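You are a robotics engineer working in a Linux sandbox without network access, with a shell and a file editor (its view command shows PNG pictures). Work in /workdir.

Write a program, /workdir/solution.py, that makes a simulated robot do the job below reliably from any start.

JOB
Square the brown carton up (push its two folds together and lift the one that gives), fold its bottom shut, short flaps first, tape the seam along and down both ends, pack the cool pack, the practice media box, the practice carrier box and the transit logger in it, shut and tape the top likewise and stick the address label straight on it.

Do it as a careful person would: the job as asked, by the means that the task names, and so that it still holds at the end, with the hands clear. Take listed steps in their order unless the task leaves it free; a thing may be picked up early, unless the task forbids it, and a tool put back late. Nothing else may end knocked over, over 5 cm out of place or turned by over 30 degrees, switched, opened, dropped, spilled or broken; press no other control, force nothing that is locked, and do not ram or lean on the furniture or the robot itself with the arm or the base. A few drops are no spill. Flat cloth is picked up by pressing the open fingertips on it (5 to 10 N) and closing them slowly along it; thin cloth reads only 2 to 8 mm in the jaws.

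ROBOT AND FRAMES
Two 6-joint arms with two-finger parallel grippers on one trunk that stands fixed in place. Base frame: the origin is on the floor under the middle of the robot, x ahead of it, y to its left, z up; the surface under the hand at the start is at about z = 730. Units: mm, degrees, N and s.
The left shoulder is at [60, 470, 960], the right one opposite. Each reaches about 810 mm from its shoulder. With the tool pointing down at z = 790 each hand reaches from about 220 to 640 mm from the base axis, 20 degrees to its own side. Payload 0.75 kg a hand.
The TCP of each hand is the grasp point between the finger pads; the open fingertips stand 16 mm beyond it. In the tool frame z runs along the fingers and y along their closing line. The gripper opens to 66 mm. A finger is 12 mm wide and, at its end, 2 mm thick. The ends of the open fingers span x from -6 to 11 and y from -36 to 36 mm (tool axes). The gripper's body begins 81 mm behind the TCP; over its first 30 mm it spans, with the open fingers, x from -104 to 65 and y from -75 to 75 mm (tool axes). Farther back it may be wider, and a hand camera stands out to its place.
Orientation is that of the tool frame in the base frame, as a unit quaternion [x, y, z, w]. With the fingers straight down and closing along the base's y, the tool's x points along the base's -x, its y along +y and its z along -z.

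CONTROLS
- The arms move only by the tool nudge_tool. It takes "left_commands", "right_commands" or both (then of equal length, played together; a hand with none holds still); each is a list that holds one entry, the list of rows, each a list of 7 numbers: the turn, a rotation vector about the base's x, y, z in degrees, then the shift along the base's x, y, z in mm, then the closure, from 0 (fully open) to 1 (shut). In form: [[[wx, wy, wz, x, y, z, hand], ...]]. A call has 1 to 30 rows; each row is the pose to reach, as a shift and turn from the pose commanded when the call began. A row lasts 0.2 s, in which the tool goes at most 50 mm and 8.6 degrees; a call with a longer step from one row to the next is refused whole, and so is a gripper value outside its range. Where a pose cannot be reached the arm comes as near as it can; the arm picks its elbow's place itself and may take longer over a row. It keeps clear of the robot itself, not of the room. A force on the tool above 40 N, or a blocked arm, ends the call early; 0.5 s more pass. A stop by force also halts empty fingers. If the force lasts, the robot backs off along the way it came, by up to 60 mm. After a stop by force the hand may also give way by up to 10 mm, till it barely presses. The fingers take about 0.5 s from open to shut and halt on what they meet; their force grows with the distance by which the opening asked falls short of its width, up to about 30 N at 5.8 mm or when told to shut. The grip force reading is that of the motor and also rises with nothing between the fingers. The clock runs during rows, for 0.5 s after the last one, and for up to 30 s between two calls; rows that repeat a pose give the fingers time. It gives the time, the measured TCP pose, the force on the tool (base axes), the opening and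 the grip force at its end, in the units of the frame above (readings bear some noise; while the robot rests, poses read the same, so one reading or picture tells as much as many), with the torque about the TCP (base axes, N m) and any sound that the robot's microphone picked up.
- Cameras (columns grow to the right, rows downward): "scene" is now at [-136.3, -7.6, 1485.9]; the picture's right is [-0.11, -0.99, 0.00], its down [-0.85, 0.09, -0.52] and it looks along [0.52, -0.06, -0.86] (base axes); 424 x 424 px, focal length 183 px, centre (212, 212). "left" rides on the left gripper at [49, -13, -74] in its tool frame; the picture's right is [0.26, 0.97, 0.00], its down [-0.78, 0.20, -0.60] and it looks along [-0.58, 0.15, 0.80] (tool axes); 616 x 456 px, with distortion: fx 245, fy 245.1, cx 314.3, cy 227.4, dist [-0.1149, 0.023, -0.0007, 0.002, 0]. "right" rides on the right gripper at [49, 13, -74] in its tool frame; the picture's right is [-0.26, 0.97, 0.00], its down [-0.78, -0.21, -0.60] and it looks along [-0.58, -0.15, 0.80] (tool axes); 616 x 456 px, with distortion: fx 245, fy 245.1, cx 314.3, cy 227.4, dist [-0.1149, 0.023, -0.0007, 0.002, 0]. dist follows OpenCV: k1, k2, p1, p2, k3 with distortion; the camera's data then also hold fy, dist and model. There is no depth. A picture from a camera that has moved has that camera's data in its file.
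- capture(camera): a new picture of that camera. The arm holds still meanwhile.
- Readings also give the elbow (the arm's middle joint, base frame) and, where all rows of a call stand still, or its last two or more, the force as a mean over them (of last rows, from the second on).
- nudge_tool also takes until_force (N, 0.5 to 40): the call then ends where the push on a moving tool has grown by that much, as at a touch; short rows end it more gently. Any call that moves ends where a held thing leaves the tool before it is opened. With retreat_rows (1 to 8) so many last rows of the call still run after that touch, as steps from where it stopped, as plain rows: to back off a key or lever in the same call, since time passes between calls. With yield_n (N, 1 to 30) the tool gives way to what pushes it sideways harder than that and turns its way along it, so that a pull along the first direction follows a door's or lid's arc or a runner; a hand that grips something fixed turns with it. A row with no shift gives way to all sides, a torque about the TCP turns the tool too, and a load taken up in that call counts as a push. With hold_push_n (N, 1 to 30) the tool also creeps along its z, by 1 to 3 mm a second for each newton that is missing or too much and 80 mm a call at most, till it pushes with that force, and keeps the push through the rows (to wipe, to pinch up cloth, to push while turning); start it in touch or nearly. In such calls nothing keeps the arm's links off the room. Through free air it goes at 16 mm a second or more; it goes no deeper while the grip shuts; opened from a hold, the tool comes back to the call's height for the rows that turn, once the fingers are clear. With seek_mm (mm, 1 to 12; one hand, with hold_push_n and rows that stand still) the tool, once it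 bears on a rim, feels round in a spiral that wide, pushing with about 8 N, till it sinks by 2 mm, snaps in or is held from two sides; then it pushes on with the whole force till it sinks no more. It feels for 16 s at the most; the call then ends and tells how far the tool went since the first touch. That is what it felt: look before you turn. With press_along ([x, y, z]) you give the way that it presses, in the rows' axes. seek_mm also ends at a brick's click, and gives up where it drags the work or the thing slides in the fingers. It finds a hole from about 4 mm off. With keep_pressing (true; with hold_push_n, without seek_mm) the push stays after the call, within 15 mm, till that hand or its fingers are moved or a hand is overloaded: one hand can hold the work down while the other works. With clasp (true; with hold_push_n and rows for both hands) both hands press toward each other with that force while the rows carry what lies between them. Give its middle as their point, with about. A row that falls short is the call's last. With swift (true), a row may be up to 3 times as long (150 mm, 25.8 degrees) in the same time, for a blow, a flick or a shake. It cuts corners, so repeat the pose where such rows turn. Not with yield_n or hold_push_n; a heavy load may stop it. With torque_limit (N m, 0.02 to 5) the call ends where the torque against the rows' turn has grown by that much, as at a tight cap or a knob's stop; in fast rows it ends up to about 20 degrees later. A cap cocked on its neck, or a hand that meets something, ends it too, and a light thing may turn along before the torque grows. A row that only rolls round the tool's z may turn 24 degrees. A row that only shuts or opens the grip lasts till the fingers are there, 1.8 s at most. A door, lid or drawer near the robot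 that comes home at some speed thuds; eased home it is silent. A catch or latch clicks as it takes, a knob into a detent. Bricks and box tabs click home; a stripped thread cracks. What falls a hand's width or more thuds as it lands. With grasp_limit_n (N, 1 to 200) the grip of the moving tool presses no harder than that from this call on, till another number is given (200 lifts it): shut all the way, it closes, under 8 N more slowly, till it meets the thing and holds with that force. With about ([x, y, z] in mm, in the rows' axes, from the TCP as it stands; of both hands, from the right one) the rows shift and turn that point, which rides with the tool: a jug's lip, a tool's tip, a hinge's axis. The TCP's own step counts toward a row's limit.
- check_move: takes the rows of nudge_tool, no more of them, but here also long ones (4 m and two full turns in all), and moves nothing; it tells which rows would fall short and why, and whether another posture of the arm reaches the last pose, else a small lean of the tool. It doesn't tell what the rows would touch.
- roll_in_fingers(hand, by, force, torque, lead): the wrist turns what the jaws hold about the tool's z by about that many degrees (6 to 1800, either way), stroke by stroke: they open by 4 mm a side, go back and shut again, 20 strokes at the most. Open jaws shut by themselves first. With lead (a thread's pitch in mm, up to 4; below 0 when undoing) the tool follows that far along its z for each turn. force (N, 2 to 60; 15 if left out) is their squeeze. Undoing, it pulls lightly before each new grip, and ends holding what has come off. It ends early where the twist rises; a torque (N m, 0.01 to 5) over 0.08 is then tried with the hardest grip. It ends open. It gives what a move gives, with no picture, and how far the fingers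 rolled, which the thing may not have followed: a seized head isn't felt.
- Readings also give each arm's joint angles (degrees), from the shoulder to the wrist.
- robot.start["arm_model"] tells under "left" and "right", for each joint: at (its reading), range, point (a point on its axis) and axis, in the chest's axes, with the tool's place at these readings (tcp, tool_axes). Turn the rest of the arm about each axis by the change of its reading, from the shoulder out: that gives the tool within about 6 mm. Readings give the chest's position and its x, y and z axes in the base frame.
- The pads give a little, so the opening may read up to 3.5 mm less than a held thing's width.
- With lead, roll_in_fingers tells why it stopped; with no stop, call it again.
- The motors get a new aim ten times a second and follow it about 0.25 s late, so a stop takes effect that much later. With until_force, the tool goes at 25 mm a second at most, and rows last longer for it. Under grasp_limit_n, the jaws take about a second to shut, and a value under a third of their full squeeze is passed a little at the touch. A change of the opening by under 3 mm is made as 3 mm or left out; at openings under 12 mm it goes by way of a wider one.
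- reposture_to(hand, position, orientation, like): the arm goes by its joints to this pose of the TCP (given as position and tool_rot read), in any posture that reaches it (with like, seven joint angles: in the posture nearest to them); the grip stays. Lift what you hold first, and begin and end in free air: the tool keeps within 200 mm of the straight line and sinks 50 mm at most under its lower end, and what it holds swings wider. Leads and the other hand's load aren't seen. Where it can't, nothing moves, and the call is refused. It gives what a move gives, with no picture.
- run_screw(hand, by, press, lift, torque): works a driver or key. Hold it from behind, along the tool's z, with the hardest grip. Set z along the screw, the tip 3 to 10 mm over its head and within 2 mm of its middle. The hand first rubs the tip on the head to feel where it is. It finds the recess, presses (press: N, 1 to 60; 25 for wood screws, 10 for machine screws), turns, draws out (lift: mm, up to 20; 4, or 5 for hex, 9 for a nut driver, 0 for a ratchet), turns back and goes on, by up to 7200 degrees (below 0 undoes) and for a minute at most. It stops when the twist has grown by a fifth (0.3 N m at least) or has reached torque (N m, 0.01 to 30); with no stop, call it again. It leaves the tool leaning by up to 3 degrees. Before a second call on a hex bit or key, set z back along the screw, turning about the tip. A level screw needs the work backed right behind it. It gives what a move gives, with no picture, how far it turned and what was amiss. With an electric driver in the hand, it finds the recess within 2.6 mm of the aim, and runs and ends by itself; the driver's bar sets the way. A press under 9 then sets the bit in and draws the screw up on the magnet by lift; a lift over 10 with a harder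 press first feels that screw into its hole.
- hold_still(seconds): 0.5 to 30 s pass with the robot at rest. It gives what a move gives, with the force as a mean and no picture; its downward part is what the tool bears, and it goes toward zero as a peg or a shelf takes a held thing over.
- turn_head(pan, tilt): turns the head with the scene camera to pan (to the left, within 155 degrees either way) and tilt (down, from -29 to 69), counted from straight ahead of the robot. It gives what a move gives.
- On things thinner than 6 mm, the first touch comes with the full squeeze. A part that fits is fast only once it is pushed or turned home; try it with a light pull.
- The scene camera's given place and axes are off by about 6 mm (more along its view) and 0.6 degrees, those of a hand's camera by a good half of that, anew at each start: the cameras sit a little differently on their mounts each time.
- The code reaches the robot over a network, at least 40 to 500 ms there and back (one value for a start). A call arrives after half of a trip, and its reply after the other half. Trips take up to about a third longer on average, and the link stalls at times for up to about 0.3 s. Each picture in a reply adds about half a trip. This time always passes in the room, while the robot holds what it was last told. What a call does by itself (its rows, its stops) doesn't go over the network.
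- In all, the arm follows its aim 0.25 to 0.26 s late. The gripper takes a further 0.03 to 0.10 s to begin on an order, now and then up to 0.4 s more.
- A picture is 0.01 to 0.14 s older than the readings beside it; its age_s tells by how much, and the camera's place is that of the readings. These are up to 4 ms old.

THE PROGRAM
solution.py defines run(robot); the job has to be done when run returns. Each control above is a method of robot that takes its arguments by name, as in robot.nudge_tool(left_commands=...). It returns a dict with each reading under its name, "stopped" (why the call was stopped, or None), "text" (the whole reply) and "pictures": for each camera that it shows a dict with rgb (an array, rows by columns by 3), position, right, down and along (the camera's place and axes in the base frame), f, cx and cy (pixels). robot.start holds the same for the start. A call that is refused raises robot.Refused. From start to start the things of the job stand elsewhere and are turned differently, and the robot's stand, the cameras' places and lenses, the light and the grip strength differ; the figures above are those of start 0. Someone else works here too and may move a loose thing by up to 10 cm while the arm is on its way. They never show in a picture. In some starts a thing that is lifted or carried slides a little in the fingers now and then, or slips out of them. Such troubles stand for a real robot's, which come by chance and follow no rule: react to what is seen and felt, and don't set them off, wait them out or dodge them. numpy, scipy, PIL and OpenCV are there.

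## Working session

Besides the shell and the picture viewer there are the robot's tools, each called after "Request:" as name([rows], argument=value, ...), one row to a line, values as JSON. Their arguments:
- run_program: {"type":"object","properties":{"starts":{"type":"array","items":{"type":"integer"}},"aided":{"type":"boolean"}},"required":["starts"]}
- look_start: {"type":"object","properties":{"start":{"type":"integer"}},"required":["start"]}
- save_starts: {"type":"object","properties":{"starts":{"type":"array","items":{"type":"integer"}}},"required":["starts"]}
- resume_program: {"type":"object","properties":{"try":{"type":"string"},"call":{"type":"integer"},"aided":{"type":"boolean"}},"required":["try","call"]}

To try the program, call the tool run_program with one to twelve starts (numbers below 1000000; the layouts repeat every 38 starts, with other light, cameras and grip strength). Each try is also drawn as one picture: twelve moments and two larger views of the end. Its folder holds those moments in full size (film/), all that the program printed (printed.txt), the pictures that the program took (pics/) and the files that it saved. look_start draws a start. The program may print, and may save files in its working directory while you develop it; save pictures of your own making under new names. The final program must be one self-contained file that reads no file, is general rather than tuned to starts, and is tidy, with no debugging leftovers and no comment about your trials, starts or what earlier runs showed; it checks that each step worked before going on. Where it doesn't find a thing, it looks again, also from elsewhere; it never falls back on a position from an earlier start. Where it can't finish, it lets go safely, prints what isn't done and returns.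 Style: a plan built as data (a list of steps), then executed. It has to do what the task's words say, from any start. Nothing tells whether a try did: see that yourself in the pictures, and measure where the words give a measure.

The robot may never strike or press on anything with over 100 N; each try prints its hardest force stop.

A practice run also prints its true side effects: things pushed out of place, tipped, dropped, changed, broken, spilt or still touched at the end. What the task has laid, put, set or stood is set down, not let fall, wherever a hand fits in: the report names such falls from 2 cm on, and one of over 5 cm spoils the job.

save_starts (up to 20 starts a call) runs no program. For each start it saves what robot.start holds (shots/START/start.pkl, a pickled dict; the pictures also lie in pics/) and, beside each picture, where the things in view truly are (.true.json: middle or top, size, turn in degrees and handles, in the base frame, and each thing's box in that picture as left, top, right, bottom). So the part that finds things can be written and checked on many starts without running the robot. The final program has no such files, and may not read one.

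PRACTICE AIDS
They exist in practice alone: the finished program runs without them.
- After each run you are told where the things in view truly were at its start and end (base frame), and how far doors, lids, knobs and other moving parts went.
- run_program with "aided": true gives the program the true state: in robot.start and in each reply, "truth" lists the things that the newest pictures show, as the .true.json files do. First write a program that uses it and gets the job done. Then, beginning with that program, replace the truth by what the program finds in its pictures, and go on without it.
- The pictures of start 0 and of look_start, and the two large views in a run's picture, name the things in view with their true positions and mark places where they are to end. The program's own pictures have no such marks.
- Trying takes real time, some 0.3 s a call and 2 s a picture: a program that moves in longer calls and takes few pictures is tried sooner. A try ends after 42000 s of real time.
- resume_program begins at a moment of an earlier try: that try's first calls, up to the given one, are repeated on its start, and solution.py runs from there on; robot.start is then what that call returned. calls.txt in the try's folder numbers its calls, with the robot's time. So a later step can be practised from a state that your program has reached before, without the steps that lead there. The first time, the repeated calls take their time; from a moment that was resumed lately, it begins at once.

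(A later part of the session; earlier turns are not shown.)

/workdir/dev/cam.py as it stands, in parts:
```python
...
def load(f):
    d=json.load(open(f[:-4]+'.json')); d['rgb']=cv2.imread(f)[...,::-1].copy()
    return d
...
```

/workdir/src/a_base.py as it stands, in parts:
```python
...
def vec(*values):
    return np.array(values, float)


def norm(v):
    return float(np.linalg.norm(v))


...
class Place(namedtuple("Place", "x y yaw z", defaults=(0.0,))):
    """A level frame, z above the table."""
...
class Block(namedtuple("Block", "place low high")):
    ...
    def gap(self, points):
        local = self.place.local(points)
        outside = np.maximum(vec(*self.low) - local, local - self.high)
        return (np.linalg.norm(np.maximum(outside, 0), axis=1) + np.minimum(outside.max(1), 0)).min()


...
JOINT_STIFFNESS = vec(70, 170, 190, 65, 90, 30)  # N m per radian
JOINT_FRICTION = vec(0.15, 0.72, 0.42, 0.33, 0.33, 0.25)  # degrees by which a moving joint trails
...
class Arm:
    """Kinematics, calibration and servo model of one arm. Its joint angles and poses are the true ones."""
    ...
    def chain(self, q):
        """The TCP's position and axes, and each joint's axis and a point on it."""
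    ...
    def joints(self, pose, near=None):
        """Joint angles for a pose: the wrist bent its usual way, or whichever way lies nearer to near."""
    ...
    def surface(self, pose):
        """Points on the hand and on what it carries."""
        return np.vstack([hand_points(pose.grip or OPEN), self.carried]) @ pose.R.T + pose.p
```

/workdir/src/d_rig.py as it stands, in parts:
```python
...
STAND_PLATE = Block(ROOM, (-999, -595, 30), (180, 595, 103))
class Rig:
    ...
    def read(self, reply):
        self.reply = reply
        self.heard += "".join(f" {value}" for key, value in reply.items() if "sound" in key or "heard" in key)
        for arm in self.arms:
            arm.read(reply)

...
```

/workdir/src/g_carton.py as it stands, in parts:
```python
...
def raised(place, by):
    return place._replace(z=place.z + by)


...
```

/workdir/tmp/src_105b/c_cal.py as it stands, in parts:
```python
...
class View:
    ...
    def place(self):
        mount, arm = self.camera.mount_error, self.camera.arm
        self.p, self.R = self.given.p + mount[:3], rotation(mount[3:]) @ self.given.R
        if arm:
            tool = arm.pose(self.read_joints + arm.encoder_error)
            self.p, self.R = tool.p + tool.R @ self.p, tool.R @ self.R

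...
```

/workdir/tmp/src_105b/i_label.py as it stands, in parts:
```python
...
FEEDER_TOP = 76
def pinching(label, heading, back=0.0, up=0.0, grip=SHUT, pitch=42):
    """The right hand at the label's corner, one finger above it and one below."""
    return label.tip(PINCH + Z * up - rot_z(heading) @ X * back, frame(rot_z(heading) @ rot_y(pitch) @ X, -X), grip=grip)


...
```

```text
truly, parts that move: brown carton back bottom flap turns from 90 (shut) to 0 (open) degrees: 0 at the start, 0 to 0 on the way, 0 at the end; brown carton left bottom flap turns from 90 (shut) to 0 (open) degrees: 0 at the start, 0 to 0.4 on the way, 0.1 at the end; brown carton back wall turns from 90 (shut) to 0 (open) degrees: 178 at the start, 45 to 178 on the way, 98.2 at the end; brown carton front bottom flap turns from 90 (shut) to 0 (open) degrees: 0 at the start, 0 to 0.7 on the way, 0.7 at the end; brown carton left wall turns from 90 (shut) to 0 (open) degrees: 2 at the start, 2 to 135 on the way, 81.8 at the end; brown carton left top flap turns from 90 (shut) to 0 (open) degrees: 0 at the start, 0 to 0 on the way, 0 at the end; brown carton back top flap turns from 90 (shut) to 0 (open) degrees: 0 at the start, 0 to 0 on the way, 0 at the end; brown carton front top flap turns from 90 (shut) to 0 (open) degrees: 0 at the start, 0 to 0.1 on the way, 0.1 at the end

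start 95: the program ran to its end; ended at 208 s after 130 calls; force stops 0; side effects: none; picture: runs/108_start95/film.png
truly, at the start (base frame, mm): brown carton middle [410.0, -29.0, 732.0], turned -92.0 degrees; cool pack middle [353.0, 244.0, 742.0], turned 2.0 degrees; brown carton inside top [365.0, -27.0, 808.0], turned -92.0 degrees; practice media box middle [412.0, 423.0, 749.0], turned 166.0 degrees; practice carrier box middle [480.0, 211.0, 743.0], turned -71.0 degrees; transit logger middle [533.0, 326.0, 739.0], turned -61.0 degrees; address label middle [340.0, -570.0, 806.0], turned -88.0 degrees; brown carton left wall middle [411.0, 6.0, 738.0], turned to 2.0 degrees (shut 90.0, open 0.0); brown carton left bottom flap middle [326.0, 10.0, 738.0], turned to 0.0 degrees (shut 90.0, open 0.0); brown carton front bottom flap middle [321.0, -25.0, 732.0], turned to 0.0 degrees (shut 90.0, open 0.0); brown carton back bottom flap middle [315.0, -175.0, 741.0], turned to 0.0 degrees (shut 90.0, open 0.0); brown carton back wall middle [404.0, -178.0, 741.0], turned to 178.0 degrees (shut 90.0, open 0.0); brown carton left top flap middle [496.0, 3.0, 738.0], turned to 0.0 degrees (shut 90.0, open 0.0); brown carton front top flap middle [499.0, -32.0, 732.0], turned to 0.0 degrees (shut 90.0, open 0.0); brown carton back top flap middle [493.0, -182.0, 741.0], turned to 0.0 degrees (shut 90.0, open 0.0); blue tape gun middle [424.0, -371.0, 759.0], turned 14.0 degrees
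truly, at the end (base frame, mm): brown carton middle [396.0, 76.0, 732.0], turned -90.0 degrees; cool pack middle [387.0, 290.0, 742.0], turned 0.0 degrees; practice media box middle [412.0, 423.0, 749.0], turned 166.0 degrees; practice carrier box middle [544.0, 441.0, 743.0], turned 0.0 degrees; transit logger middle [533.0, 326.0, 739.0], turned -61.0 degrees; address label middle [340.0, -570.0, 806.0], turned -88.0 degrees; brown carton right wall middle [396.0, -45.0, 808.0], turned to 82.4 degrees (shut 90.0, open 0.0); brown carton right bottom flap middle [311.0, -45.0, 808.0], turned to -0.0 degrees (shut 90.0, open 0.0); brown carton right top flap middle [481.0, -45.0, 808.0], turned to -0.0 degrees (shut 90.0, open 0.0); brown carton back wall middle [396.0, 56.0, 884.0], turned to 97.6 degrees (shut 90.0, open 0.0); brown carton left wall middle [396.0, 178.0, 808.0], turned to 82.4 degrees (shut 90.0, open 0.0); brown carton back bottom flap middle [307.0, 57.0, 884.0], turned to 0.0 degrees (shut 90.0, open 0.0); brown carton back top flap middle [485.0, 56.0, 884.0], turned to 0.0 degrees (shut 90.0, open 0.0); brown carton left bottom flap middle [311.0, 178.0, 808.0], turned to 0.3 degrees (shut 90.0, open 0.0); brown carton left top flap middle [481.0, 178.0, 808.0], turned to 0.0 degrees (shut 90.0, open 0.0); blue tape gun middle [424.0, -371.0, 759.0], turned 14.0 degrees
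truly, parts that move: brown carton left wall turns from 90 (shut) to 0 (open) degrees: 2 at the start, 2 to 135 on the way, 82.4 at the end; brown carton left bottom flap turns from 90 (shut) to 0 (open) degrees: 0 at the start, 0 to 0.3 on the way, 0.3 at the end; brown carton front bottom flap turns from 90 (shut) to 0 (open) degrees: 0 at the start, 0 to 0.3 on the way, 0.3 at the end; brown carton back bottom flap turns from 90 (shut) to 0 (open) degrees: 0 at the start, 0 to 0 on the way, 0 at the end; brown carton back wall turns from 90 (shut) to 0 (open) degrees: 178 at the start, 45 to 178 on the way, 97.6 at the end; brown carton left top flap turns from 90 (shut) to 0 (open) degrees: 0 at the start, 0 to 0 on the way, 0 at the end; brown carton front top flap turns from 90 (shut) to 0 (open) degrees: 0 at the start, 0 to 0 on the way, 0 at the end; brown carton back top flap turns from 90 (shut) to 0 (open) degrees: 0 at the start, 0 to 0 on the way, 0 at the end

start 114: the program ran to its end; ended at 152 s after 102 calls; force stops 0; side effects: none; picture: runs/108_start114/film.png
truly, at the start (base frame, mm): cool pack middle [496.0, 266.0, 742.0], turned -81.0 degrees; brown carton inside top [454.0, 56.0, 808.0], turned -122.0 degrees; practice media box middle [362.0, 320.0, 749.0], turned 135.0 degrees; practice carrier box middle [357.0, 445.0, 743.0], turned -161.0 degrees; transit logger middle [515.0, 377.0, 739.0], turned 26.0 degrees; address label middle [343.0, -519.0, 806.0], turned -62.0 degrees; brown carton back bottom flap middle [337.0, -47.0, 741.0], turned to 0.0 degrees (shut 90.0, open 0.0); brown carton right bottom flap middle [321.0, -79.0, 734.0], turned to -0.0 degrees (shut 90.0, open 0.0); brown carton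 back wall middle [412.0, -95.0, 741.0], turned to 178.0 degrees (shut 90.0, open 0.0); brown carton front bottom flap middle [417.0, 79.0, 732.0], turned to 0.0 degrees (shut 90.0, open 0.0); brown carton left bottom flap middle [439.0, 107.0, 738.0], turned to 0.0 degrees (shut 90.0, open 0.0); brown carton back top flap middle [487.0, -142.0, 741.0], turned to 0.0 degrees (shut 90.0, open 0.0); brown carton left wall middle [511.0, 61.0, 738.0], turned to 2.0 degrees (shut 90.0, open 0.0); brown carton front top flap middle [567.0, -16.0, 732.0], turned to 0.0 degrees (shut 90.0, open 0.0); brown carton left top flap middle [583.0, 16.0, 738.0], turned to 0.0 degrees (shut 90.0, open 0.0); blue tape gun middle [487.0, -341.0, 759.0], turned 5.0 degrees
truly, at the end (base frame, mm): brown carton middle [394.0, 98.0, 732.0], turned -93.0 degrees; cool pack middle [497.0, 274.0, 742.0], turned -83.0 degrees; practice media box middle [513.0, 464.0, 749.0], turned -180.0 degrees; practice carrier box middle [357.0, 445.0, 743.0], turned -161.0 degrees; transit logger middle [515.0, 377.0, 739.0], turned 26.0 degrees; address label middle [343.0, -519.0, 806.0], turned -62.0 degrees; brown carton right wall middle [387.0, -26.0, 807.0], turned to 80.7 degrees (shut 90.0, open 0.0); brown carton right bottom flap middle [302.0, -21.0, 807.0], turned to -0.0 degrees (shut 90.0, open 0.0); brown carton right top flap middle [471.0, -31.0, 807.0], turned to -0.0 degrees (shut 90.0, open 0.0); brown carton back wall middle [393.0, 74.0, 883.0], turned to 99.3 degrees (shut 90.0, open 0.0); brown carton left wall middle [400.0, 198.0, 808.0], turned to 80.7 degrees (shut 90.0, open 0.0); brown carton back bottom flap middle [304.0, 79.0, 883.0], turned to 0.0 degrees (shut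 90.0, open 0.0); brown carton back top flap middle [481.0, 69.0, 883.0], turned to 0.0 degrees (shut 90.0, open 0.0); brown carton left bottom flap middle [315.0, 202.0, 808.0], turned to 0.3 degrees (shut 90.0, open 0.0); brown carton left top flap middle [485.0, 192.0, 808.0], turned to 0.7 degrees (shut 90.0, open 0.0); brown carton front bottom flap middle [305.0, 103.0, 732.0], turned to 0.4 degrees (shut 90.0, open 0.0)
truly, parts that move: brown carton back bottom flap turns from 90 (shut) to 0 (open) degrees: 0 at the start, 0 to 0 on the way, 0 at the end; brown carton right bottom flap turns from 90 (shut) to 0 (open) degrees: -0 at the start, -0 to -0 on the way, -0 at the end; brown carton back wall turns from 90 (shut) to 0 (open) degrees: 178 at the start, 45 to 178 on the way, 99.3 at the end; brown carton front bottom flap turns from 90 (shut) to 0 (open) degrees: 0 at the start, 0 to 0.4 on the way, 0.4 at the end; brown carton left bottom flap turns from 90 (shut) to 0 (open) degrees: 0 at the start, 0 to 0.4 on the way, 0.3 at the end; brown carton back top flap turns from 90 (shut) to 0 (open) degrees: 0 at the start, 0 to 0 on the way, 0 at the end; brown carton left wall turns from 90 (shut) to 0 (open) degrees: 2 at the start, 2 to 135 on the way, 80.7 at the end; brown carton front top flap turns from 90 (shut) to 0 (open) degrees: 0 at the start, 0 to 0.1 on the way, 0.1 at the end

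start 115: the program ran to its end; ended at 237 s after 175 calls; force stops 0; side effects: none; picture: runs/108_start115/film.png
truly, at the start (base frame, mm): brown carton middle [344.0, 5.0, 732.0], turned -74.0 degrees; cool pack middle [331.0, 243.0, 742.0], turned 36.0 degrees; brown carton inside top [301.0, -8.0, 808.0], turned -74.0 degrees; practice media box middle [375.0, 427.0, 749.0], turned 167.0 degrees; practice carrier box middle [465.0, 217.0, 743.0], turned 173.0 degrees; transit logger middle [586.0, 330.0, 739.0], turned -126.0 degrees; address label middle [384.0, -530.0, 806.0], turned -83.0 degrees; brown carton back bottom flap middle [301.0, -164.0, 741.0], turned to 0.0 degrees (shut 90.0, open 0.0); brown carton front bottom flap middle [259.0, -20.0, 732.0], turned to 0.0 degrees (shut 90.0, open 0.0); brown carton back wall middle [386.0, -139.0, 741.0], turned to 178.0 degrees (shut 90.0, open 0.0); brown carton left bottom flap middle [253.0, 15.0, 738.0], turned to 0.0 degrees (shut 90.0, open 0.0); brown carton left wall middle [334.0, 39.0, 738.0], turned to 2.0 degrees (shut 90.0, open 0.0); brown carton left top flap middle [416.0, 63.0, 738.0], turned to 0.0 degrees (shut 90.0, open 0.0); brown carton back top flap middle [472.0, -114.0, 741.0], turned to 0.0 degrees (shut 90.0, open 0.0); brown carton front top flap middle [429.0, 30.0, 732.0], turned to 0.0 degrees (shut 90.0, open 0.0); blue tape gun middle [426.0, -329.0, 759.0], turned 20.0 degrees
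truly, at the end (base frame, mm): brown carton middle [395.0, 113.0, 732.0], turned -88.0 degrees; cool pack middle [470.0, 298.0, 742.0], turned -43.0 degrees; practice media box middle [375.0, 427.0, 749.0], turned 167.0 degrees; practice carrier box middle [527.0, 447.0, 743.0], turned -178.0 degrees; transit logger middle [586.0, 330.0, 739.0], turned -126.0 degrees; address label middle [384.0, -530.0, 806.0], turned -83.0 degrees; brown carton right wall middle [399.0, -10.0, 808.0], turned to 81.3 degrees (shut 90.0, open 0.0); brown carton right bottom flap middle [314.0, -12.0, 807.0], turned to 0.2 degrees (shut 90.0, open 0.0); brown carton right top flap middle [484.0, -7.0, 807.0], turned to 0.1 degrees (shut 90.0, open 0.0); brown carton back wall middle [395.0, 91.0, 884.0], turned to 98.7 degrees (shut 90.0, open 0.0); brown carton left wall middle [392.0, 214.0, 808.0], turned to 81.3 degrees (shut 90.0, open 0.0); brown carton back bottom flap middle [307.0, 88.0, 884.0], turned to 0.1 degrees (shut 90.0, open 0.0); brown carton back top flap middle [484.0, 94.0, 884.0], turned to 0.1 degrees (shut 90.0, open 0.0); brown carton left bottom flap middle [307.0, 211.0, 808.0], turned to 0.1 degrees (shut 90.0, open 0.0); brown carton left top flap middle [477.0, 216.0, 808.0], turned to 0.7 degrees (shut 90.0, open 0.0); blue tape gun middle [426.0, -329.0, 759.0], turned 20.0 degrees
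truly, parts that move: brown carton back bottom flap turns from 90 (shut) to 0 (open) degrees: 0 at the start, 0 to 0.1 on the way, 0.1 at the end; brown carton front bottom flap turns from 90 (shut) to 0 (open) degrees: 0 at the start, 0 to 0.7 on the way, 0.6 at the end; brown carton back wall turns from 90 (shut) to 0 (open) degrees: 178 at the start, 45 to 178 on the way, 98.7 at the end; brown carton left bottom flap turns from 90 (shut) to 0 (open) degrees: 0 at the start, 0 to 0.1 on the way, 0.1 at the end; brown carton left wall turns from 90 (shut) to 0 (open) degrees: 2 at the start, 2 to 135 on the way, 81.3 at the end; brown carton left top flap turns from 90 (shut) to 0 (open) degrees: 0 at the start, 0 to 0.7 on the way, 0.7 at the end; brown carton back top flap turns from 90 (shut) to 0 (open) degrees: 0 at the start, 0 to 0.1 on the way, 0.1 at the end; brown carton front top flap turns from 90 (shut) to 0 (open) degrees: 0 at the start, 0 to 0.2 on the way, 0.2 at the end
open the flat carton: neither fold gave
open the flat carton: neither fold gave

start 117: the program ran to its end; ended at 142 s after 101 calls; force stops 0; side effects: none; picture: runs/108_start117/film.png
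truly, at the start (base frame, mm): brown carton middle [420.0, -15.0, 732.0], turned -90.0 degrees; cool pack middle [367.0, 174.0, 742.0], turned 162.0 degrees; brown carton inside top [375.0, -15.0, 808.0], turned -90.0 degrees; practice media box middle [363.0, 392.0, 749.0], turned -106.0 degrees; practice carrier box middle [549.0, 256.0, 743.0], turned -108.0 degrees; transit logger middle [432.0, 276.0, 739.0], turned 107.0 degrees; address label middle [375.0, -535.0, 806.0], turned -90.0 degrees; brown carton back bottom flap middle [331.0, -165.0, 741.0], turned to 0.0 degrees (shut 90.0, open 0.0); brown carton back wall middle [420.0, -165.0, 741.0], turned to 178.0 degrees (shut 90.0, open 0.0); brown carton front bottom flap middle [331.0, -15.0, 732.0], turned to 0.0 degrees (shut 90.0, open 0.0); brown carton left bottom flap middle [335.0, 20.0, 738.0], turned to 0.0 degrees (shut 90.0, open 0.0); brown carton left wall middle [420.0, 20.0, 738.0], turned to 2.0 degrees (shut 90.0, open 0.0); brown carton back top flap middle [509.0, -165.0, 741.0], turned to 0.0 degrees (shut 90.0, open 0.0); brown carton front top flap middle [509.0, -15.0, 732.0], turned to 0.0 degrees (shut 90.0, open 0.0); brown carton left top flap middle [505.0, 20.0, 738.0], turned to 0.0 degrees (shut 90.0, open 0.0); blue tape gun middle [444.0, -391.0, 759.0], turned 10.0 degrees
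truly, at the end (base frame, mm): brown carton middle [390.0, 48.0, 732.0], turned -88.0 degrees; cool pack middle [503.0, 400.0, 742.0], turned -180.0 degrees; practice media box middle [363.0, 392.0, 749.0], turned -106.0 degrees; practice carrier box middle [549.0, 256.0, 743.0], turned -108.0 degrees; transit logger middle [432.0, 276.0, 739.0], turned 107.0 degrees; address label middle [375.0, -535.0, 806.0], turned -90.0 degrees; brown carton right wall middle [395.0, -74.0, 808.0], turned to 81.8 degrees (shut 90.0, open 0.0); brown carton right bottom flap middle [310.0, -77.0, 807.0], turned to 0.0 degrees (shut 90.0, open 0.0); brown carton right top flap middle [479.0, -71.0, 807.0], turned to 0.1 degrees (shut 90.0, open 0.0); brown carton back wall middle [391.0, 27.0, 884.0], turned to 98.2 degrees (shut 90.0, open 0.0); brown carton left wall middle [387.0, 149.0, 808.0], turned to 81.8 degrees (shut 90.0, open 0.0); brown carton back bottom flap middle [302.0, 24.0, 884.0], turned to 0.0 degrees (shut 90.0, open 0.0); brown carton back top flap middle [480.0, 30.0, 884.0], turned to 0.0 degrees (shut 90.0, open 0.0); brown carton left bottom flap middle [302.0, 146.0, 808.0], turned to 0.3 degrees (shut 90.0, open 0.0); brown carton left top flap middle [472.0, 152.0, 808.0], turned to -0.0 degrees (shut 90.0, open 0.0); blue tape gun middle [444.0, -391.0, 759.0], turned 10.0 degrees
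truly, parts that move: brown carton back bottom flap turns from 90 (shut) to 0 (open) degrees: 0 at the start, 0 to 0 on the way, 0 at the end; brown carton back wall turns from 90 (shut) to 0 (open) degrees: 178 at the start, 45 to 178 on the way, 98.2 at the end; brown carton front bottom flap turns from 90 (shut) to 0 (open) degrees: 0 at the start, 0 to 0.3 on the way, 0.3 at the end; brown carton left bottom flap turns from 90 (shut) to 0 (open) degrees: 0 at the start, 0 to 0.3 on the way, 0.3 at the end; brown carton left wall turns from 90 (shut) to 0 (open) degrees: 2 at the start, 2 to 135 on the way, 81.8 at the end; brown carton back top flap turns from 90 (shut) to 0 (open) degrees: 0 at the start, 0 to 0 on the way, 0 at the end; brown carton front top flap turns from 90 (shut) to 0 (open) degrees: 0 at the start, 0 to 0.5 on the way, 0.5 at the end; brown carton left top flap turns from 90 (shut) to 0 (open) degrees: 0 at the start, 0 to 0 on the way, -0 at the end

start 118: the program ran to its end; ended at 254 s after 171 calls; force stops 0; side effects: none; picture: runs/108_start118/film.png
truly, at the start (base frame, mm): brown carton middle [361.0, -67.0, 732.0], turned -65.0 degrees; cool pack middle [531.0, 209.0, 742.0], turned 166.0 degrees; brown carton inside top [320.0, -85.0, 808.0], turned -65.0 degrees; practice media box middle [310.0, 238.0, 749.0], turned -97.0 degrees; practice carrier box middle [313.0, 119.0, 743.0], turned -5.0 degrees; transit logger middle [442.0, 319.0, 739.0], turned 2.0 degrees; address label middle [398.0, -625.0, 806.0], turned -56.0 degrees; brown carton back bottom flap middle [343.0, -240.0, 741.0], turned to 0.0 degrees (shut 90.0, open 0.0); brown carton back wall middle [423.0, -203.0, 741.0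], turned to 178.0 degrees (shut 90.0, open 0.0); brown carton back top flap middle [504.0, -166.0, 741.0], turned to 0.0 degrees (shut 90.0, open 0.0); brown carton front bottom flap middle [280.0, -104.0, 732.0], turned to 0.0 degrees (shut 90.0, open 0.0); brown carton left bottom flap middle [269.0, -70.0, 738.0], turned to 0.0 degrees (shut 90.0, open 0.0); blue tape gun middle [455.0, -434.0, 759.0], turned 0.0 degrees; brown carton left wall middle [346.0, -35.0, 738.0], turned to 2.0 degrees (shut 90.0, open 0.0); brown carton front top flap middle [442.0, -30.0, 732.0], turned to 0.0 degrees (shut 90.0, open 0.0); brown carton left top flap middle [423.0, 1.0, 738.0], turned to 0.0 degrees (shut 90.0, open 0.0)
truly, at the end (base frame, mm): brown carton middle [384.0, 26.0, 732.0], turned -88.0 degrees; cool pack middle [418.0, 239.0, 742.0], turned -180.0 degrees; practice media box middle [313.0, 311.0, 749.0], turned 2.0 degrees; practice carrier box middle [553.0, 320.0, 743.0], turned 92.0 degrees; transit logger middle [442.0, 319.0, 739.0], turned 2.0 degrees; address label middle [398.0, -625.0, 806.0], turned -56.0 degrees; brown carton right wall middle [389.0, -97.0, 807.0], turned to 80.9 degrees (shut 90.0, open 0.0); brown carton right bottom flap middle [304.0, -101.0, 807.0], turned to -0.0 degrees (shut 90.0, open 0.0); brown carton right top flap middle [474.0, -94.0, 807.0], turned to 0.2 degrees (shut 90.0, open 0.0); brown carton back wall middle [385.0, 3.0, 884.0], turned to 99.1 degrees (shut 90.0, open 0.0); brown carton left wall middle [380.0, 126.0, 808.0], turned to 80.9 degrees (shut 90.0, open 0.0); brown carton back bottom flap middle [296.0, -1.0, 884.0], turned to 0.0 degrees (shut 90.0, open 0.0); brown carton back top flap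 middle [474.0, 6.0, 884.0], turned to 0.0 degrees (shut 90.0, open 0.0); brown carton left bottom flap middle [295.0, 123.0, 808.0], turned to 0.0 degrees (shut 90.0, open 0.0); brown carton left top flap middle [465.0, 130.0, 808.0], turned to -0.0 degrees (shut 90.0, open 0.0); brown carton front bottom flap middle [295.0, 23.0, 732.0], turned to 0.4 degrees (shut 90.0, open 0.0)
truly, parts that move: brown carton back bottom flap turns from 90 (shut) to 0 (open) degrees: 0 at the start, 0 to 0 on the way, 0 at the end; brown carton back wall turns from 90 (shut) to 0 (open) degrees: 178 at the start, 45 to 178 on the way, 99.1 at the end; brown carton back top flap turns from 90 (shut) to 0 (open) degrees: 0 at the start, 0 to 0 on the way, 0 at the end; brown carton front bottom flap turns from 90 (shut) to 0 (open) degrees: 0 at the start, 0 to 0.4 on the way, 0.4 at the end; brown carton left bottom flap turns from 90 (shut) to 0 (open) degrees: 0 at the start, 0 to 0 on the way, 0 at the end; brown carton left wall turns from 90 (shut) to 0 (open) degrees: 2 at the start, 2 to 135 on the way, 80.9 at the end; brown carton front top flap turns from 90 (shut) to 0 (open) degrees: 0 at the start, 0 to 0.4 on the way, 0.3 at the end; brown carton left top flap turns from 90 (shut) to 0 (open) degrees: 0 at the start, 0 to 0 on the way, -0 at the end
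open the flat carton: neither fold gave

start 119: the program ran to its end; ended at 169 s after 124 calls; force stops 0; side effects: none; picture: runs/108_start119/film.png
truly, at the start (base frame, mm): brown carton middle [395.0, 20.0, 732.0], turned -128.0 degrees; cool pack middle [336.0, 263.0, 742.0], turned 77.0 degrees; brown carton inside top [360.0, 47.0, 808.0], turned -128.0 degrees; practice media box middle [299.0, 378.0, 749.0], turned -179.0 degrees; practice carrier box middle [446.0, 400.0, 743.0], turned 143.0 degrees; transit logger middle [549.0, 200.0, 739.0], turned 53.0 degrees; address label middle [340.0, -515.0, 806.0], turned -71.0 degrees; brown carton back wall middle [304.0, -99.0, 741.0], turned to 178.0 degrees (shut 90.0, open 0.0); brown carton left wall middle [417.0, 47.0, 738.0], turned to 2.0 degrees (shut 90.0, open 0.0); brown carton back bottom flap middle [233.0, -45.0, 741.0], turned to 0.0 degrees (shut 90.0, open 0.0); brown carton back top flap middle [374.0, -153.0, 741.0], turned to 0.0 degrees (shut 90.0, open 0.0); brown carton front bottom flap middle [325.0, 74.0, 732.0], turned to 0.0 degrees (shut 90.0, open 0.0); brown carton front top flap middle [466.0, -35.0, 732.0], turned to 0.0 degrees (shut 90.0, open 0.0); brown carton left bottom flap middle [349.0, 99.0, 738.0], turned to 0.0 degrees (shut 90.0, open 0.0); brown carton left top flap middle [484.0, -4.0, 738.0], turned to 0.0 degrees (shut 90.0, open 0.0); blue tape gun middle [441.0, -334.0, 759.0], turned 3.0 degrees
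truly, at the end (base frame, mm): brown carton middle [401.0, 107.0, 732.0], turned -93.0 degrees; cool pack middle [572.0, 382.0, 742.0], turned -89.0 degrees; practice media box middle [299.0, 378.0, 749.0], turned -179.0 degrees; practice carrier box middle [446.0, 400.0, 743.0], turned 143.0 degrees; transit logger middle [553.0, 261.0, 739.0], turned -179.0 degrees; address label middle [340.0, -515.0, 806.0], turned -71.0 degrees; brown carton right wall middle [395.0, -15.0, 808.0], turned to 82.0 degrees (shut 90.0, open 0.0); brown carton right bottom flap middle [310.0, -10.0, 808.0], turned to 0.0 degrees (shut 90.0, open 0.0); brown carton right top flap middle [480.0, -19.0, 808.0], turned to 0.0 degrees (shut 90.0, open 0.0); brown carton back wall middle [400.0, 87.0, 884.0], turned to 98.0 degrees (shut 90.0, open 0.0); brown carton left wall middle [407.0, 209.0, 808.0], turned to 82.0 degrees (shut 90.0, open 0.0); brown carton back bottom flap middle [312.0, 91.0, 884.0], turned to 0.0 degrees (shut 90.0, open 0.0); brown carton back top flap middle [489.0, 82.0, 884.0], turned to 0.2 degrees (shut 90.0, open 0.0); brown carton left top flap middle [491.0, 204.0, 808.0], turned to 0.0 degrees (shut 90.0, open 0.0); brown carton left bottom flap middle [322.0, 213.0, 808.0], turned to 0.3 degrees (shut 90.0, open 0.0); blue tape gun middle [441.0, -334.0, 759.0], turned 3.0 degrees
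truly, parts that move: brown carton back wall turns from 90 (shut) to 0 (open) degrees: 178 at the start, 45 to 178 on the way, 98 at the end; brown carton left wall turns from 90 (shut) to 0 (open) degrees: 2 at the start, 2 to 135 on the way, 82 at the end; brown carton back bottom flap turns from 90 (shut) to 0 (open) degrees: 0 at the start, 0 to 0 on the way, 0 at the end; brown carton back top flap turns from 90 (shut) to 0 (open) degrees: 0 at the start, 0 to 0.2 on the way, 0.2 at the end; brown carton front bottom flap turns from 90 (shut) to 0 (open) degrees: 0 at the start, 0 to 0.6 on the way, 0.6 at the end; brown carton front top flap turns from 90 (shut) to 0 (open) degrees: 0 at the start, 0 to 0.1 on the way, 0.1 at the end; brown carton left bottom flap turns from 90 (shut) to 0 (open) degrees: 0 at the start, 0 to 0.4 on the way, 0.3 at the end; brown carton left top flap turns from 90 (shut) to 0 (open) degrees: 0 at the start, 0 to 0 on the way, 0 at the end

start 121: the program ran to its end; ended at 194 s after 143 calls; force stops 0; side effects: none; picture: runs/108_start121/film.png
truly, at the start (base frame, mm): brown carton middle [372.0, -43.0, 732.0], turned -71.0 degrees; cool pack middle [378.0, 202.0, 742.0], turned -176.0 degrees; brown carton inside top [330.0, -57.0, 808.0], turned -71.0 degrees; practice media box middle [381.0, 320.0, 749.0], turned 180.0 degrees; practice carrier box middle [560.0, 77.0, 743.0], turned 175.0 degrees; transit logger middle [506.0, 422.0, 739.0], turned -51.0 degrees; address label middle [382.0, -541.0, 806.0], turned -91.0 degrees; brown carton back bottom flap middle [335.0, -213.0, 741.0], turned to 0.0 degrees (shut 90.0, open 0.0); brown carton front bottom flap middle [288.0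, -71.0, 732.0], turned to 0.0 degrees (shut 90.0, open 0.0); brown carton left bottom flap middle [280.0, -36.0, 738.0], turned to 0.0 degrees (shut 90.0, open 0.0); brown carton back wall middle [420.0, -185.0, 741.0], turned to 178.0 degrees (shut 90.0, open 0.0); brown carton left wall middle [361.0, -9.0, 738.0], turned to 2.0 degrees (shut 90.0, open 0.0); brown carton back top flap middle [504.0, -156.0, 741.0], turned to 0.0 degrees (shut 90.0, open 0.0); brown carton front top flap middle [456.0, -14.0, 732.0], turned to 0.0 degrees (shut 90.0, open 0.0); brown carton left top flap middle [441.0, 18.0, 738.0], turned to 0.0 degrees (shut 90.0, open 0.0); blue tape gun middle [460.0, -375.0, 759.0], turned 2.0 degrees
truly, at the end (base frame, mm): brown carton middle [394.0, 66.0, 732.0], turned -89.0 degrees; cool pack middle [448.0, 262.0, 742.0], turned 135.0 degrees; practice media box middle [388.0, 382.0, 749.0], turned 134.0 degrees; practice carrier box middle [568.0, 335.0, 743.0], turned -136.0 degrees; transit logger middle [506.0, 422.0, 739.0], turned -51.0 degrees; address label middle [382.0, -541.0, 806.0], turned -91.0 degrees; brown carton right wall middle [396.0, -60.0, 807.0], turned to 79.4 degrees (shut 90.0, open 0.0); brown carton right bottom flap middle [311.0, -61.0, 807.0], turned to 0.1 degrees (shut 90.0, open 0.0); brown carton right top flap middle [481.0, -59.0, 807.0], turned to -0.0 degrees (shut 90.0, open 0.0); brown carton back wall middle [395.0, 38.0, 883.0], turned to 100.6 degrees (shut 90.0, open 0.0); brown carton left wall middle [393.0, 164.0, 808.0], turned to 79.4 degrees (shut 90.0, open 0.0); brown carton back bottom flap middle [306.0, 37.0, 883.0], turned to 0.0 degrees (shut 90.0, open 0.0); brown carton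 left bottom flap middle [308.0, 162.0, 808.0], turned to 0.0 degrees (shut 90.0, open 0.0); brown carton back top flap middle [484.0, 40.0, 883.0], turned to 0.0 degrees (shut 90.0, open 0.0); brown carton left top flap middle [478.0, 165.0, 808.0], turned to 0.0 degrees (shut 90.0, open 0.0); blue tape gun middle [460.0, -375.0, 759.0], turned 2.0 degrees
truly, parts that move: brown carton back bottom flap turns from 90 (shut) to 0 (open) degrees: 0 at the start, 0 to 0 on the way, 0 at the end; brown carton front bottom flap turns from 90 (shut) to 0 (open) degrees: 0 at the start, 0 to 0.9 on the way, 0.9 at the end; brown carton left bottom flap turns from 90 (shut) to 0 (open) degrees: 0 at the start, 0 to 0 on the way, 0 at the end; brown carton back wall turns from 90 (shut) to 0 (open) degrees: 178 at the start, 45 to 178 on the way, 100.6 at the end; brown carton left wall turns from 90 (shut) to 0 (open) degrees: 2 at the start, 2 to 135 on the way, 79.4 at the end; brown carton back top flap turns from 90 (shut) to 0 (open) degrees: 0 at the start, 0 to 0 on the way, 0 at the end; brown carton front top flap turns from 90 (shut) to 0 (open) degrees: 0 at the start, 0 to 0.1 on the way, 0.1 at the end; brown carton left top flap turns from 90 (shut) to 0 (open) degrees: 0 at the start, 0 to 0 on the way, 0 at the end

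start 123: the program ran to its end; ended at 170 s after 128 calls; force stops 0; side effects: none; picture: runs/108_start123/film.png
truly, at the start (base frame, mm): brown carton middle [435.0, -31.0, 732.0], turned -120.0 degrees; cool pack middle [320.0, 210.0, 742.0], turned -83.0 degrees; brown carton inside top [396.0, -8.0, 808.0], turned -120.0 degrees; practice media box middle [487.0, 405.0, 749.0], turned -81.0 degrees; practice carrier box middle [431.0, 213.0, 743.0], turned -57.0 degrees; transit logger middle [633.0, 275.0, 739.0], turned -65.0 degrees; address label middle [419.0, -577.0, 806.0], turned -114.0 degrees; brown carton back bottom flap middle [283.0, -116.0, 741.0], turned to 0.0 degrees (shut 90.0, open 0.0); brown carton back wall middle [360.0, -160.0, 741.0], turned to 178.0 degrees (shut 90.0, open 0.0); brown carton front bottom flap middle [358.0, 14.0, 732.0], turned to 0.0 degrees (shut 90.0, open 0.0); brown carton left bottom flap middle [379.0, 42.0, 738.0], turned to 0.0 degrees (shut 90.0, open 0.0); brown carton left wall middle [453.0, 0.0, 738.0], turned to 2.0 degrees (shut 90.0, open 0.0); brown carton back top flap middle [437.0, -205.0, 741.0], turned to 0.0 degrees (shut 90.0, open 0.0); brown carton front top flap middle [512.0, -75.0, 732.0], turned to 0.0 degrees (shut 90.0, open 0.0); brown carton left top flap middle [526.0, -43.0, 738.0], turned to 0.0 degrees (shut 90.0, open 0.0); blue tape gun middle [473.0, -366.0, 759.0], turned 24.0 degrees
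truly, at the end (base frame, mm): brown carton middle [390.0, 87.0, 732.0], turned -91.0 degrees; cool pack middle [487.0, 260.0, 742.0], turned 0.0 degrees; practice media box middle [487.0, 405.0, 749.0], turned -81.0 degrees; practice carrier box middle [345.0, 380.0, 743.0], turned 0.0 degrees; transit logger middle [633.0, 275.0, 739.0], turned -65.0 degrees; address label middle [419.0, -577.0, 806.0], turned -114.0 degrees; brown carton right wall middle [389.0, -35.0, 808.0], turned to 82.1 degrees (shut 90.0, open 0.0); brown carton right bottom flap middle [304.0, -34.0, 808.0], turned to -0.0 degrees (shut 90.0, open 0.0); brown carton right top flap middle [474.0, -36.0, 808.0], turned to -0.0 degrees (shut 90.0, open 0.0); brown carton back wall middle [390.0, 67.0, 884.0], turned to 97.9 degrees (shut 90.0, open 0.0); brown carton left wall middle [391.0, 189.0, 808.0], turned to 82.1 degrees (shut 90.0, open 0.0); brown carton back bottom flap middle [301.0, 67.0, 884.0], turned to 0.0 degrees (shut 90.0, open 0.0); brown carton back top flap middle [479.0, 66.0, 884.0], turned to 0.0 degrees (shut 90.0, open 0.0); brown carton left bottom flap middle [306.0, 189.0, 808.0], turned to 0.4 degrees (shut 90.0, open 0.0); brown carton left top flap middle [476.0, 188.0, 808.0], turned to 0.0 degrees (shut 90.0, open 0.0); brown carton front bottom flap middle [301.0, 88.0, 732.0], turned to 0.3 degrees (shut 90.0, open 0.0)
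truly, parts that move: brown carton back bottom flap turns from 90 (shut) to 0 (open) degrees: 0 at the start, 0 to 0 on the way, 0 at the end; brown carton back wall turns from 90 (shut) to 0 (open) degrees: 178 at the start, 45 to 178 on the way, 97.9 at the end; brown carton front bottom flap turns from 90 (shut) to 0 (open) degrees: 0 at the start, 0 to 0.3 on the way, 0.3 at the end; brown carton left bottom flap turns from 90 (shut) to 0 (open) degrees: 0 at the start, 0 to 0.4 on the way, 0.4 at the end; brown carton left wall turns from 90 (shut) to 0 (open) degrees: 2 at the start, 2 to 135 on the way, 82.1 at the end; brown carton back top flap turns from 90 (shut) to 0 (open) degrees: 0 at the start, 0 to 0 on the way, 0 at the end; brown carton front top flap turns from 90 (shut) to 0 (open) degrees: 0 at the start, 0 to 0 on the way, 0 at the end; brown carton left top flap turns from 90 (shut) to 0 (open) degrees: 0 at the start, 0 to 0 on the way, 0 at the end

start 125: the program ran to its end; ended at 168 s after 123 calls; force stops 0; side effects: none; picture: runs/108_start125/film.png
truly, at the start (base frame, mm): brown carton middle [478.0, 42.0, 732.0], turned -100.0 degrees; cool pack middle [552.0, 251.0, 742.0], turned -129.0 degrees; brown carton inside top [434.0, 50.0, 808.0], turned -100.0 degrees; practice media box middle [282.0, 371.0, 749.0], turned 99.0 degrees; practice carrier box middle [327.0, 278.0, 743.0], turned -9.0 degrees; transit logger middle [401.0, 369.0, 739.0], turned -120.0 degrees; address label middle [375.0, -485.0, 806.0], turned -90.0 degrees; brown carton back bottom flap middle [364.0, -90.0, 741.0], turned to 0.0 degrees (shut 90.0, open 0.0); brown carton back wall middle [452.0, -106.0, 741.0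], turned to 178.0 degrees (shut 90.0, open 0.0); brown carton front bottom flap middle [391.0, 57.0, 732.0], turned to 0.0 degrees (shut 90.0, open 0.0); brown carton left bottom flap middle [401.0, 91.0, 738.0], turned to 0.0 degrees (shut 90.0, open 0.0); brown carton back top flap middle [539.0, -121.0, 741.0], turned to 0.0 degrees (shut 90.0, open 0.0); brown carton left wall middle [484.0, 76.0, 738.0], turned to 2.0 degrees (shut 90.0, open 0.0); brown carton front top flap middle [565.0, 26.0, 732.0], turned to 0.0 degrees (shut 90.0, open 0.0); blue tape gun middle [444.0, -341.0, 759.0], turned 10.0 degrees; brown carton left top flap middle [568.0, 61.0, 738.0], turned to 0.0 degrees (shut 90.0, open 0.0)
truly, at the end (base frame, mm): brown carton middle [396.0, 111.0, 732.0], turned -95.0 degrees; cool pack middle [557.0, 259.0, 742.0], turned -129.0 degrees; practice media box middle [527.0, 391.0, 749.0], turned 0.0 degrees; practice carrier box middle [451.0, 279.0, 743.0], turned 88.0 degrees; transit logger middle [401.0, 369.0, 739.0], turned -120.0 degrees; address label middle [375.0, -485.0, 806.0], turned -90.0 degrees; brown carton right wall middle [386.0, -13.0, 807.0], turned to 79.9 degrees (shut 90.0, open 0.0); brown carton right bottom flap middle [302.0, -6.0, 807.0], turned to -0.1 degrees (shut 90.0, open 0.0); brown carton right top flap middle [471.0, -20.0, 807.0], turned to 0.0 degrees (shut 90.0, open 0.0); brown carton back wall middle [394.0, 85.0, 883.0], turned to 100.1 degrees (shut 90.0, open 0.0); brown carton left wall middle [404.0, 210.0, 808.0], turned to 79.9 degrees (shut 90.0, open 0.0); brown carton back bottom flap middle [306.0, 93.0, 883.0], turned to 0.5 degrees (shut 90.0, open 0.0); brown carton back top flap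 middle [483.0, 78.0, 883.0], turned to 0.0 degrees (shut 90.0, open 0.0); brown carton left bottom flap middle [320.0, 217.0, 808.0], turned to 0.4 degrees (shut 90.0, open 0.0); brown carton left top flap middle [489.0, 202.0, 808.0], turned to 1.3 degrees (shut 90.0, open 0.0); blue tape gun middle [444.0, -341.0, 759.0], turned 10.0 degrees
truly, parts that move: brown carton back bottom flap turns from 90 (shut) to 0 (open) degrees: 0 at the start, 0 to 0.5 on the way, 0.5 at the end; brown carton back wall turns from 90 (shut) to 0 (open) degrees: 178 at the start, 45 to 178 on the way, 100.1 at the end; brown carton front bottom flap turns from 90 (shut) to 0 (open) degrees: 0 at the start, 0 to 0.5 on the way, 0.5 at the end; brown carton left bottom flap turns from 90 (shut) to 0 (open) degrees: 0 at the start, 0 to 0.4 on the way, 0.4 at the end; brown carton back top flap turns from 90 (shut) to 0 (open) degrees: 0 at the start, 0 to 0 on the way, 0 at the end; brown carton left wall turns from 90 (shut) to 0 (open) degrees: 2 at the start, 2 to 135 on the way, 79.9 at the end; brown carton front top flap turns from 90 (shut) to 0 (open) degrees: 0 at the start, 0 to 0.1 on the way, 0.1 at the end; brown carton left top flap turns from 90 (shut) to 0 (open) degrees: 0 at the start, 0 to 1.3 on the way, 1.3 at the end
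```

```bash
cd /workdir && awk '/== 18/,/== 19/' runs/107_start76/log.txt | cut -c1-200 | head -50; cat > tmp/lab.py <<'E'
import glob
for f in sorted(glob.glob('/workdir/src/[a-z]_*.py')): exec(compile(open(f).read(),f,'exec'))
import json
np.set_printoptions(precision=0,suppress=True,linewidth=200)
arm=Arm('right')
def amp(q):
    p,_,axes,piv=arm.chain(q)
    J=np.vstack([np.cross(axes,p-piv).T/1000,axes.T])
    M=np.linalg.inv(J.T)[:3]
    fr=np.radians(JOINT_FRICTION)*JOINT_STIFFNESS
    return max(norm(M@(fr*np.array(s))) for s in itertools.product((1,-1),repeat=6))
for s in range(20):
    T={}
    for f in sorted(glob.glob(f'/workdir/shots/{s}/pics/*.true.json')):
        for t in json.load(open(f))['things']: T.setdefault(t['name'],t)
    t=T['address label']; place=Place(*t['centre'][:2],t['yaw']+90)
    def room(angle):
        return min(STAND_PLATE.gap(arm.surface(pinching(raised(place,FEEDER_TOP),angle,40))),32)
    h=max((-85,-95,-105,-115),key=room)
    q=arm.joints(pinching(raised(place,FEEDER_TOP),h,0,0,.5,55))
    print(s,vec(*place[:3]),h,q,round(amp(q)))
E
python3 tmp/lab.py
```

```text
== 18 stick the address label on call 640 clock 896 02:40:54
641 901 t take_label:1949 l[2 182 55]e[0 0 -2] r[-246 -350 87]e[1 -1 0]  
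  find address label [352 -517 28] T[353 -518 29 76 0]
644 904 m take_label:1950 l[2 182 55]e[0 0 -2] r[-234 -305 -29]e[-2 -1 -2]g31  
645 904 s take_label:1951 l[2 182 55]e[0 0 -2] r[-233 -303 -26]e[-1 1 1]g31  
646 906 m take_label:1952 l[2 182 55]e[0 0 -2] r[-239 -333 -25]e[5 7 2]g32  
  STOP 648 stopped in row 1 (right hand): the force on the tool passed its limit at 44 N (the readings are from after the stop); the commanded pose is now the measured one
!! stopped in row 1 (right hand): the force on the tool passed its limit at 44 N
649 909 m let_go:2077 l[0 183 52]e[-2 1 -3] r[-239 -335 -25]e[-1 -1 0]g43  
650 910 m let_go:2078 l[-1 207 65]e[-4 0 -2] r[-234 -319 5]e[1 0 1]g43  
651 912 m let_go:2079 l[7 232 154]e[-4 2 -4] r[-243 -342 95]e[1 0 2]g43  
652 919 t let_go:2083 l[111 470 146]e[-3 1 -2] r[-177 -316 145]e[1 0 -1]  
  box [412 -115 18 52] s1 [90 90 90 90] 0.99 T[412 -117 20 52] p-90 r0 s-0 bt90 ft90 lt90 rt90
656 926 t inspect:1413 l[0 185 55]e[0 0 -2] r[0 -185 59]e[0 0 3]  
  box [412 -116 20 52] s1 [90 90 90 96] 0.99 T[412 -117 20 52] p-90 r0 s-0 bt90 ft90 lt90 rt90
660 931 t take_label:1949 l[7 186 54]e[0 0 -3] r[-245 -350 90]e[2 -1 3]  
  find address label [352 -518 28] T[353 -518 29 76 0]
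663 934 m take_label:1950 l[7 186 54]e[0 0 -3] r[-234 -304 -28]e[-1 0 0]g31  
663 934 s take_label:1951 l[7 186 54]e[0 0 -3] r[-234 -304 -28]e[-1 0 0]g31  
664 936 m take_label:1952 l[7 186 54]e[0 0 -3] r[-239 -331 -26]e[5 9 1]g32  
  STOP 666 stopped in row 1 (right hand): the force on the tool passed its limit at 42 N (the readings are from after the stop); the commanded pose is now the measured one
!! stopped in row 1 (right hand): the force on the tool passed its limit at 42 N
667 938 m let_go:2077 l[6 187 51]e[-1 1 -3] r[-242 -333 -26]e[-4 -2 0]g42  
668 940 m let_go:2078 l[5 211 65]e[-3 1 -2] r[-239 -319 2]e[-4 -1 0]g42  
669 942 m let_go:2079 l[14 236 153]e[-2 2 -4] r[-247 -341 93]e[-4 -1 0]g42  
670 948 t let_go:2083 l[113 472 147]e[-1 1 -1] r[-181 -314 144]e[-4 1 -2]  
  box [412 -115 19 52] s2 [90 90 90 90] 0.99 T[412 -117 20 52] p-90 r0 s-0 bt90 ft90 lt90 rt90
674 955 t inspect:1413 l[-1 185 55]e[-1 0 -2] r[-1 -186 60]e[-1 -1 3]  
  box [412 -115 20 52] s2 [89 90 90 96] 0.99 T[412 -117 20 52] p-90 r0 s-0 bt90 ft90 lt90 rt90
678 960 t take_label:1949 l[2 184 55]e[-1 0 -2] r[-243 -355 89]e[1 -2 1]  
  find address label [353 -518 30] T[353 -518 29 76 0]
681 963 m take_label:1950 l[2 185 55]e[-1 0 -2] r[-233 -309 -28]e[-1 0 -1]g32  
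681 963 s take_label:1951 l[2 185 55]e[-1 0 -2] r[-233 -309 -28]e[-1 0 -1]g32  
682 966 m take_label:1952 l[2 185 55]e[-1 0 -2] r[-238 -338 -27]e[4 8 0]g33  
684 967 s take_label:1953 l[2 185 55]e[-1 0 -2] r[-243 -345 -27]e[-1 1 0]g32  
685 969 m take_label:1954 l[2 185 55]e[-1 0 -2] r[-243 -351 -18]e[-1 -5 6]g0  
686 973 m take_label:1955 l[2 185 55]e[-1 0 -2] r[-242 -344 98]e[-1 2 0]g0  
  box [413 -119 20 52] s2 [89 90 90 90] 0.99 T[412 -117 20 52] p-90 r-0 s-0 bt90 ft90 lt90
691 979 t stick_label:1991 l[-5 110 71]e[1 0 -1]g0 r[11 -23 118]e[0 0 0]g0  
  box [415 -118 19 52] s2 [89 90 90 90] 0.98 T[412 -117 20 52] p-90 r-0 s-0 bt90 ft90 lt90
693 980 m stick_label:1995 l[-5 110 71]e[1 0 -1]g0 r[11 -22 96]e[0 1 1]g0  
693 980 s stick_label:1996 l[-5 110 71]e[1 0 -1]g0 r[11 -22 96]e[0 1 1]g0  
695 987 m stick_label:1997 l[-5 110 71]e[1 0 -1]g0 r[-30 -44 14]e[1 1 3]g0  
  label [0.5, 2.5]
   true [1 -1 1] 1.0 3.0
697 989 m stick_label:2004 l[-7 25 28]e[-1 0 1]g0 r[-29 -44 14]e[1 1 3]g0  
698 992 m stick_label:2005 l[-8 24 4]e[-2 -1 4]g0 r[-29 -44 14]e[1 1 3]g0  
699 993 m stick_label:2009 l[-8 24 4]e[-2 -1 4]g0 r[-31 -44 16]e[-1 1 0]g16  
700 996 m stick_label:2010 l[-8 24 4]e[-2 -1 4]g0 r[-71 -24 21]e[-1 0 1]g16  
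701 999 m stick_label:2011 l[-6 109 69]e[0 -1 -3]g0 r[-85 -17 92]e[-1 0 1]g16  
0 [ 343. -519.   28.] -115 [ 18.   8. 145. -48.  49.  33.] 14
1 [ 384. -530.    7.] -85 [ 17.  11. 140. -52.  47.  52.] 13
2 [ 409. -614.  -13.] -85 [  2.  18. 126. -45.  53.  48.] 12
3 [ 375. -535.    0.] -85 [ 17.  12. 138. -47.  50.  54.] 13
4 [ 398. -625.   34.] -95 [-13.   7. 146. -86.  25.  34.] 16
5 [ 340. -515.   19.] -105 [ 21.   8. 145. -46.  49.  42.] 14
6 [ 289. -543.   -6.] -105 [ 17.   8. 144. -33.  56.  51.] 14
7 [ 382. -541.   -1.] -85 [ 16.  13. 136. -47.  50.  53.] 13
8 [ 268. -507.  -20.] -95 [ 26.   9. 142. -25.  60.  66.] 13
9 [ 419. -577.  -24.] -85 [  8.  24. 116. -35.  63.  53.] 12
10 [ 311. -577.    3.] -105 [  8.   7. 146. -44.  50.  44.] 14
11 [ 375. -485.    0.] -85 [ 27.  14. 134. -41.  54.  57.] 13
12 [ 348. -574.   -1.] -85 [ 10.   8. 145. -53.  46.  54.] 14
13 [ 325. -485.    0.] -95 [ 30.  11. 139. -34.  57.  57.] 13
14 [ 426. -641.   36.] -85 [ -20.    9.  142. -101.   16.   39.] 17
15 [ 375. -535.    0.] -85 [ 17.  12. 138. -47.  50.  54.] 13
16 [ 325. -585.    0.] -95 [  7.   7. 146. -49.  48.  49.] 14
17 [ 357. -603.    3.] -85 [  2.   7. 146. -61.  41.  51.] 15
18 [ 411. -482.   -8.] -85 [ 24.  21. 122. -36.  61.  55.] 12
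19 [ 340. -570.    2.] -85 [ 11.   6. 148. -55.  44.  55.] 15
```

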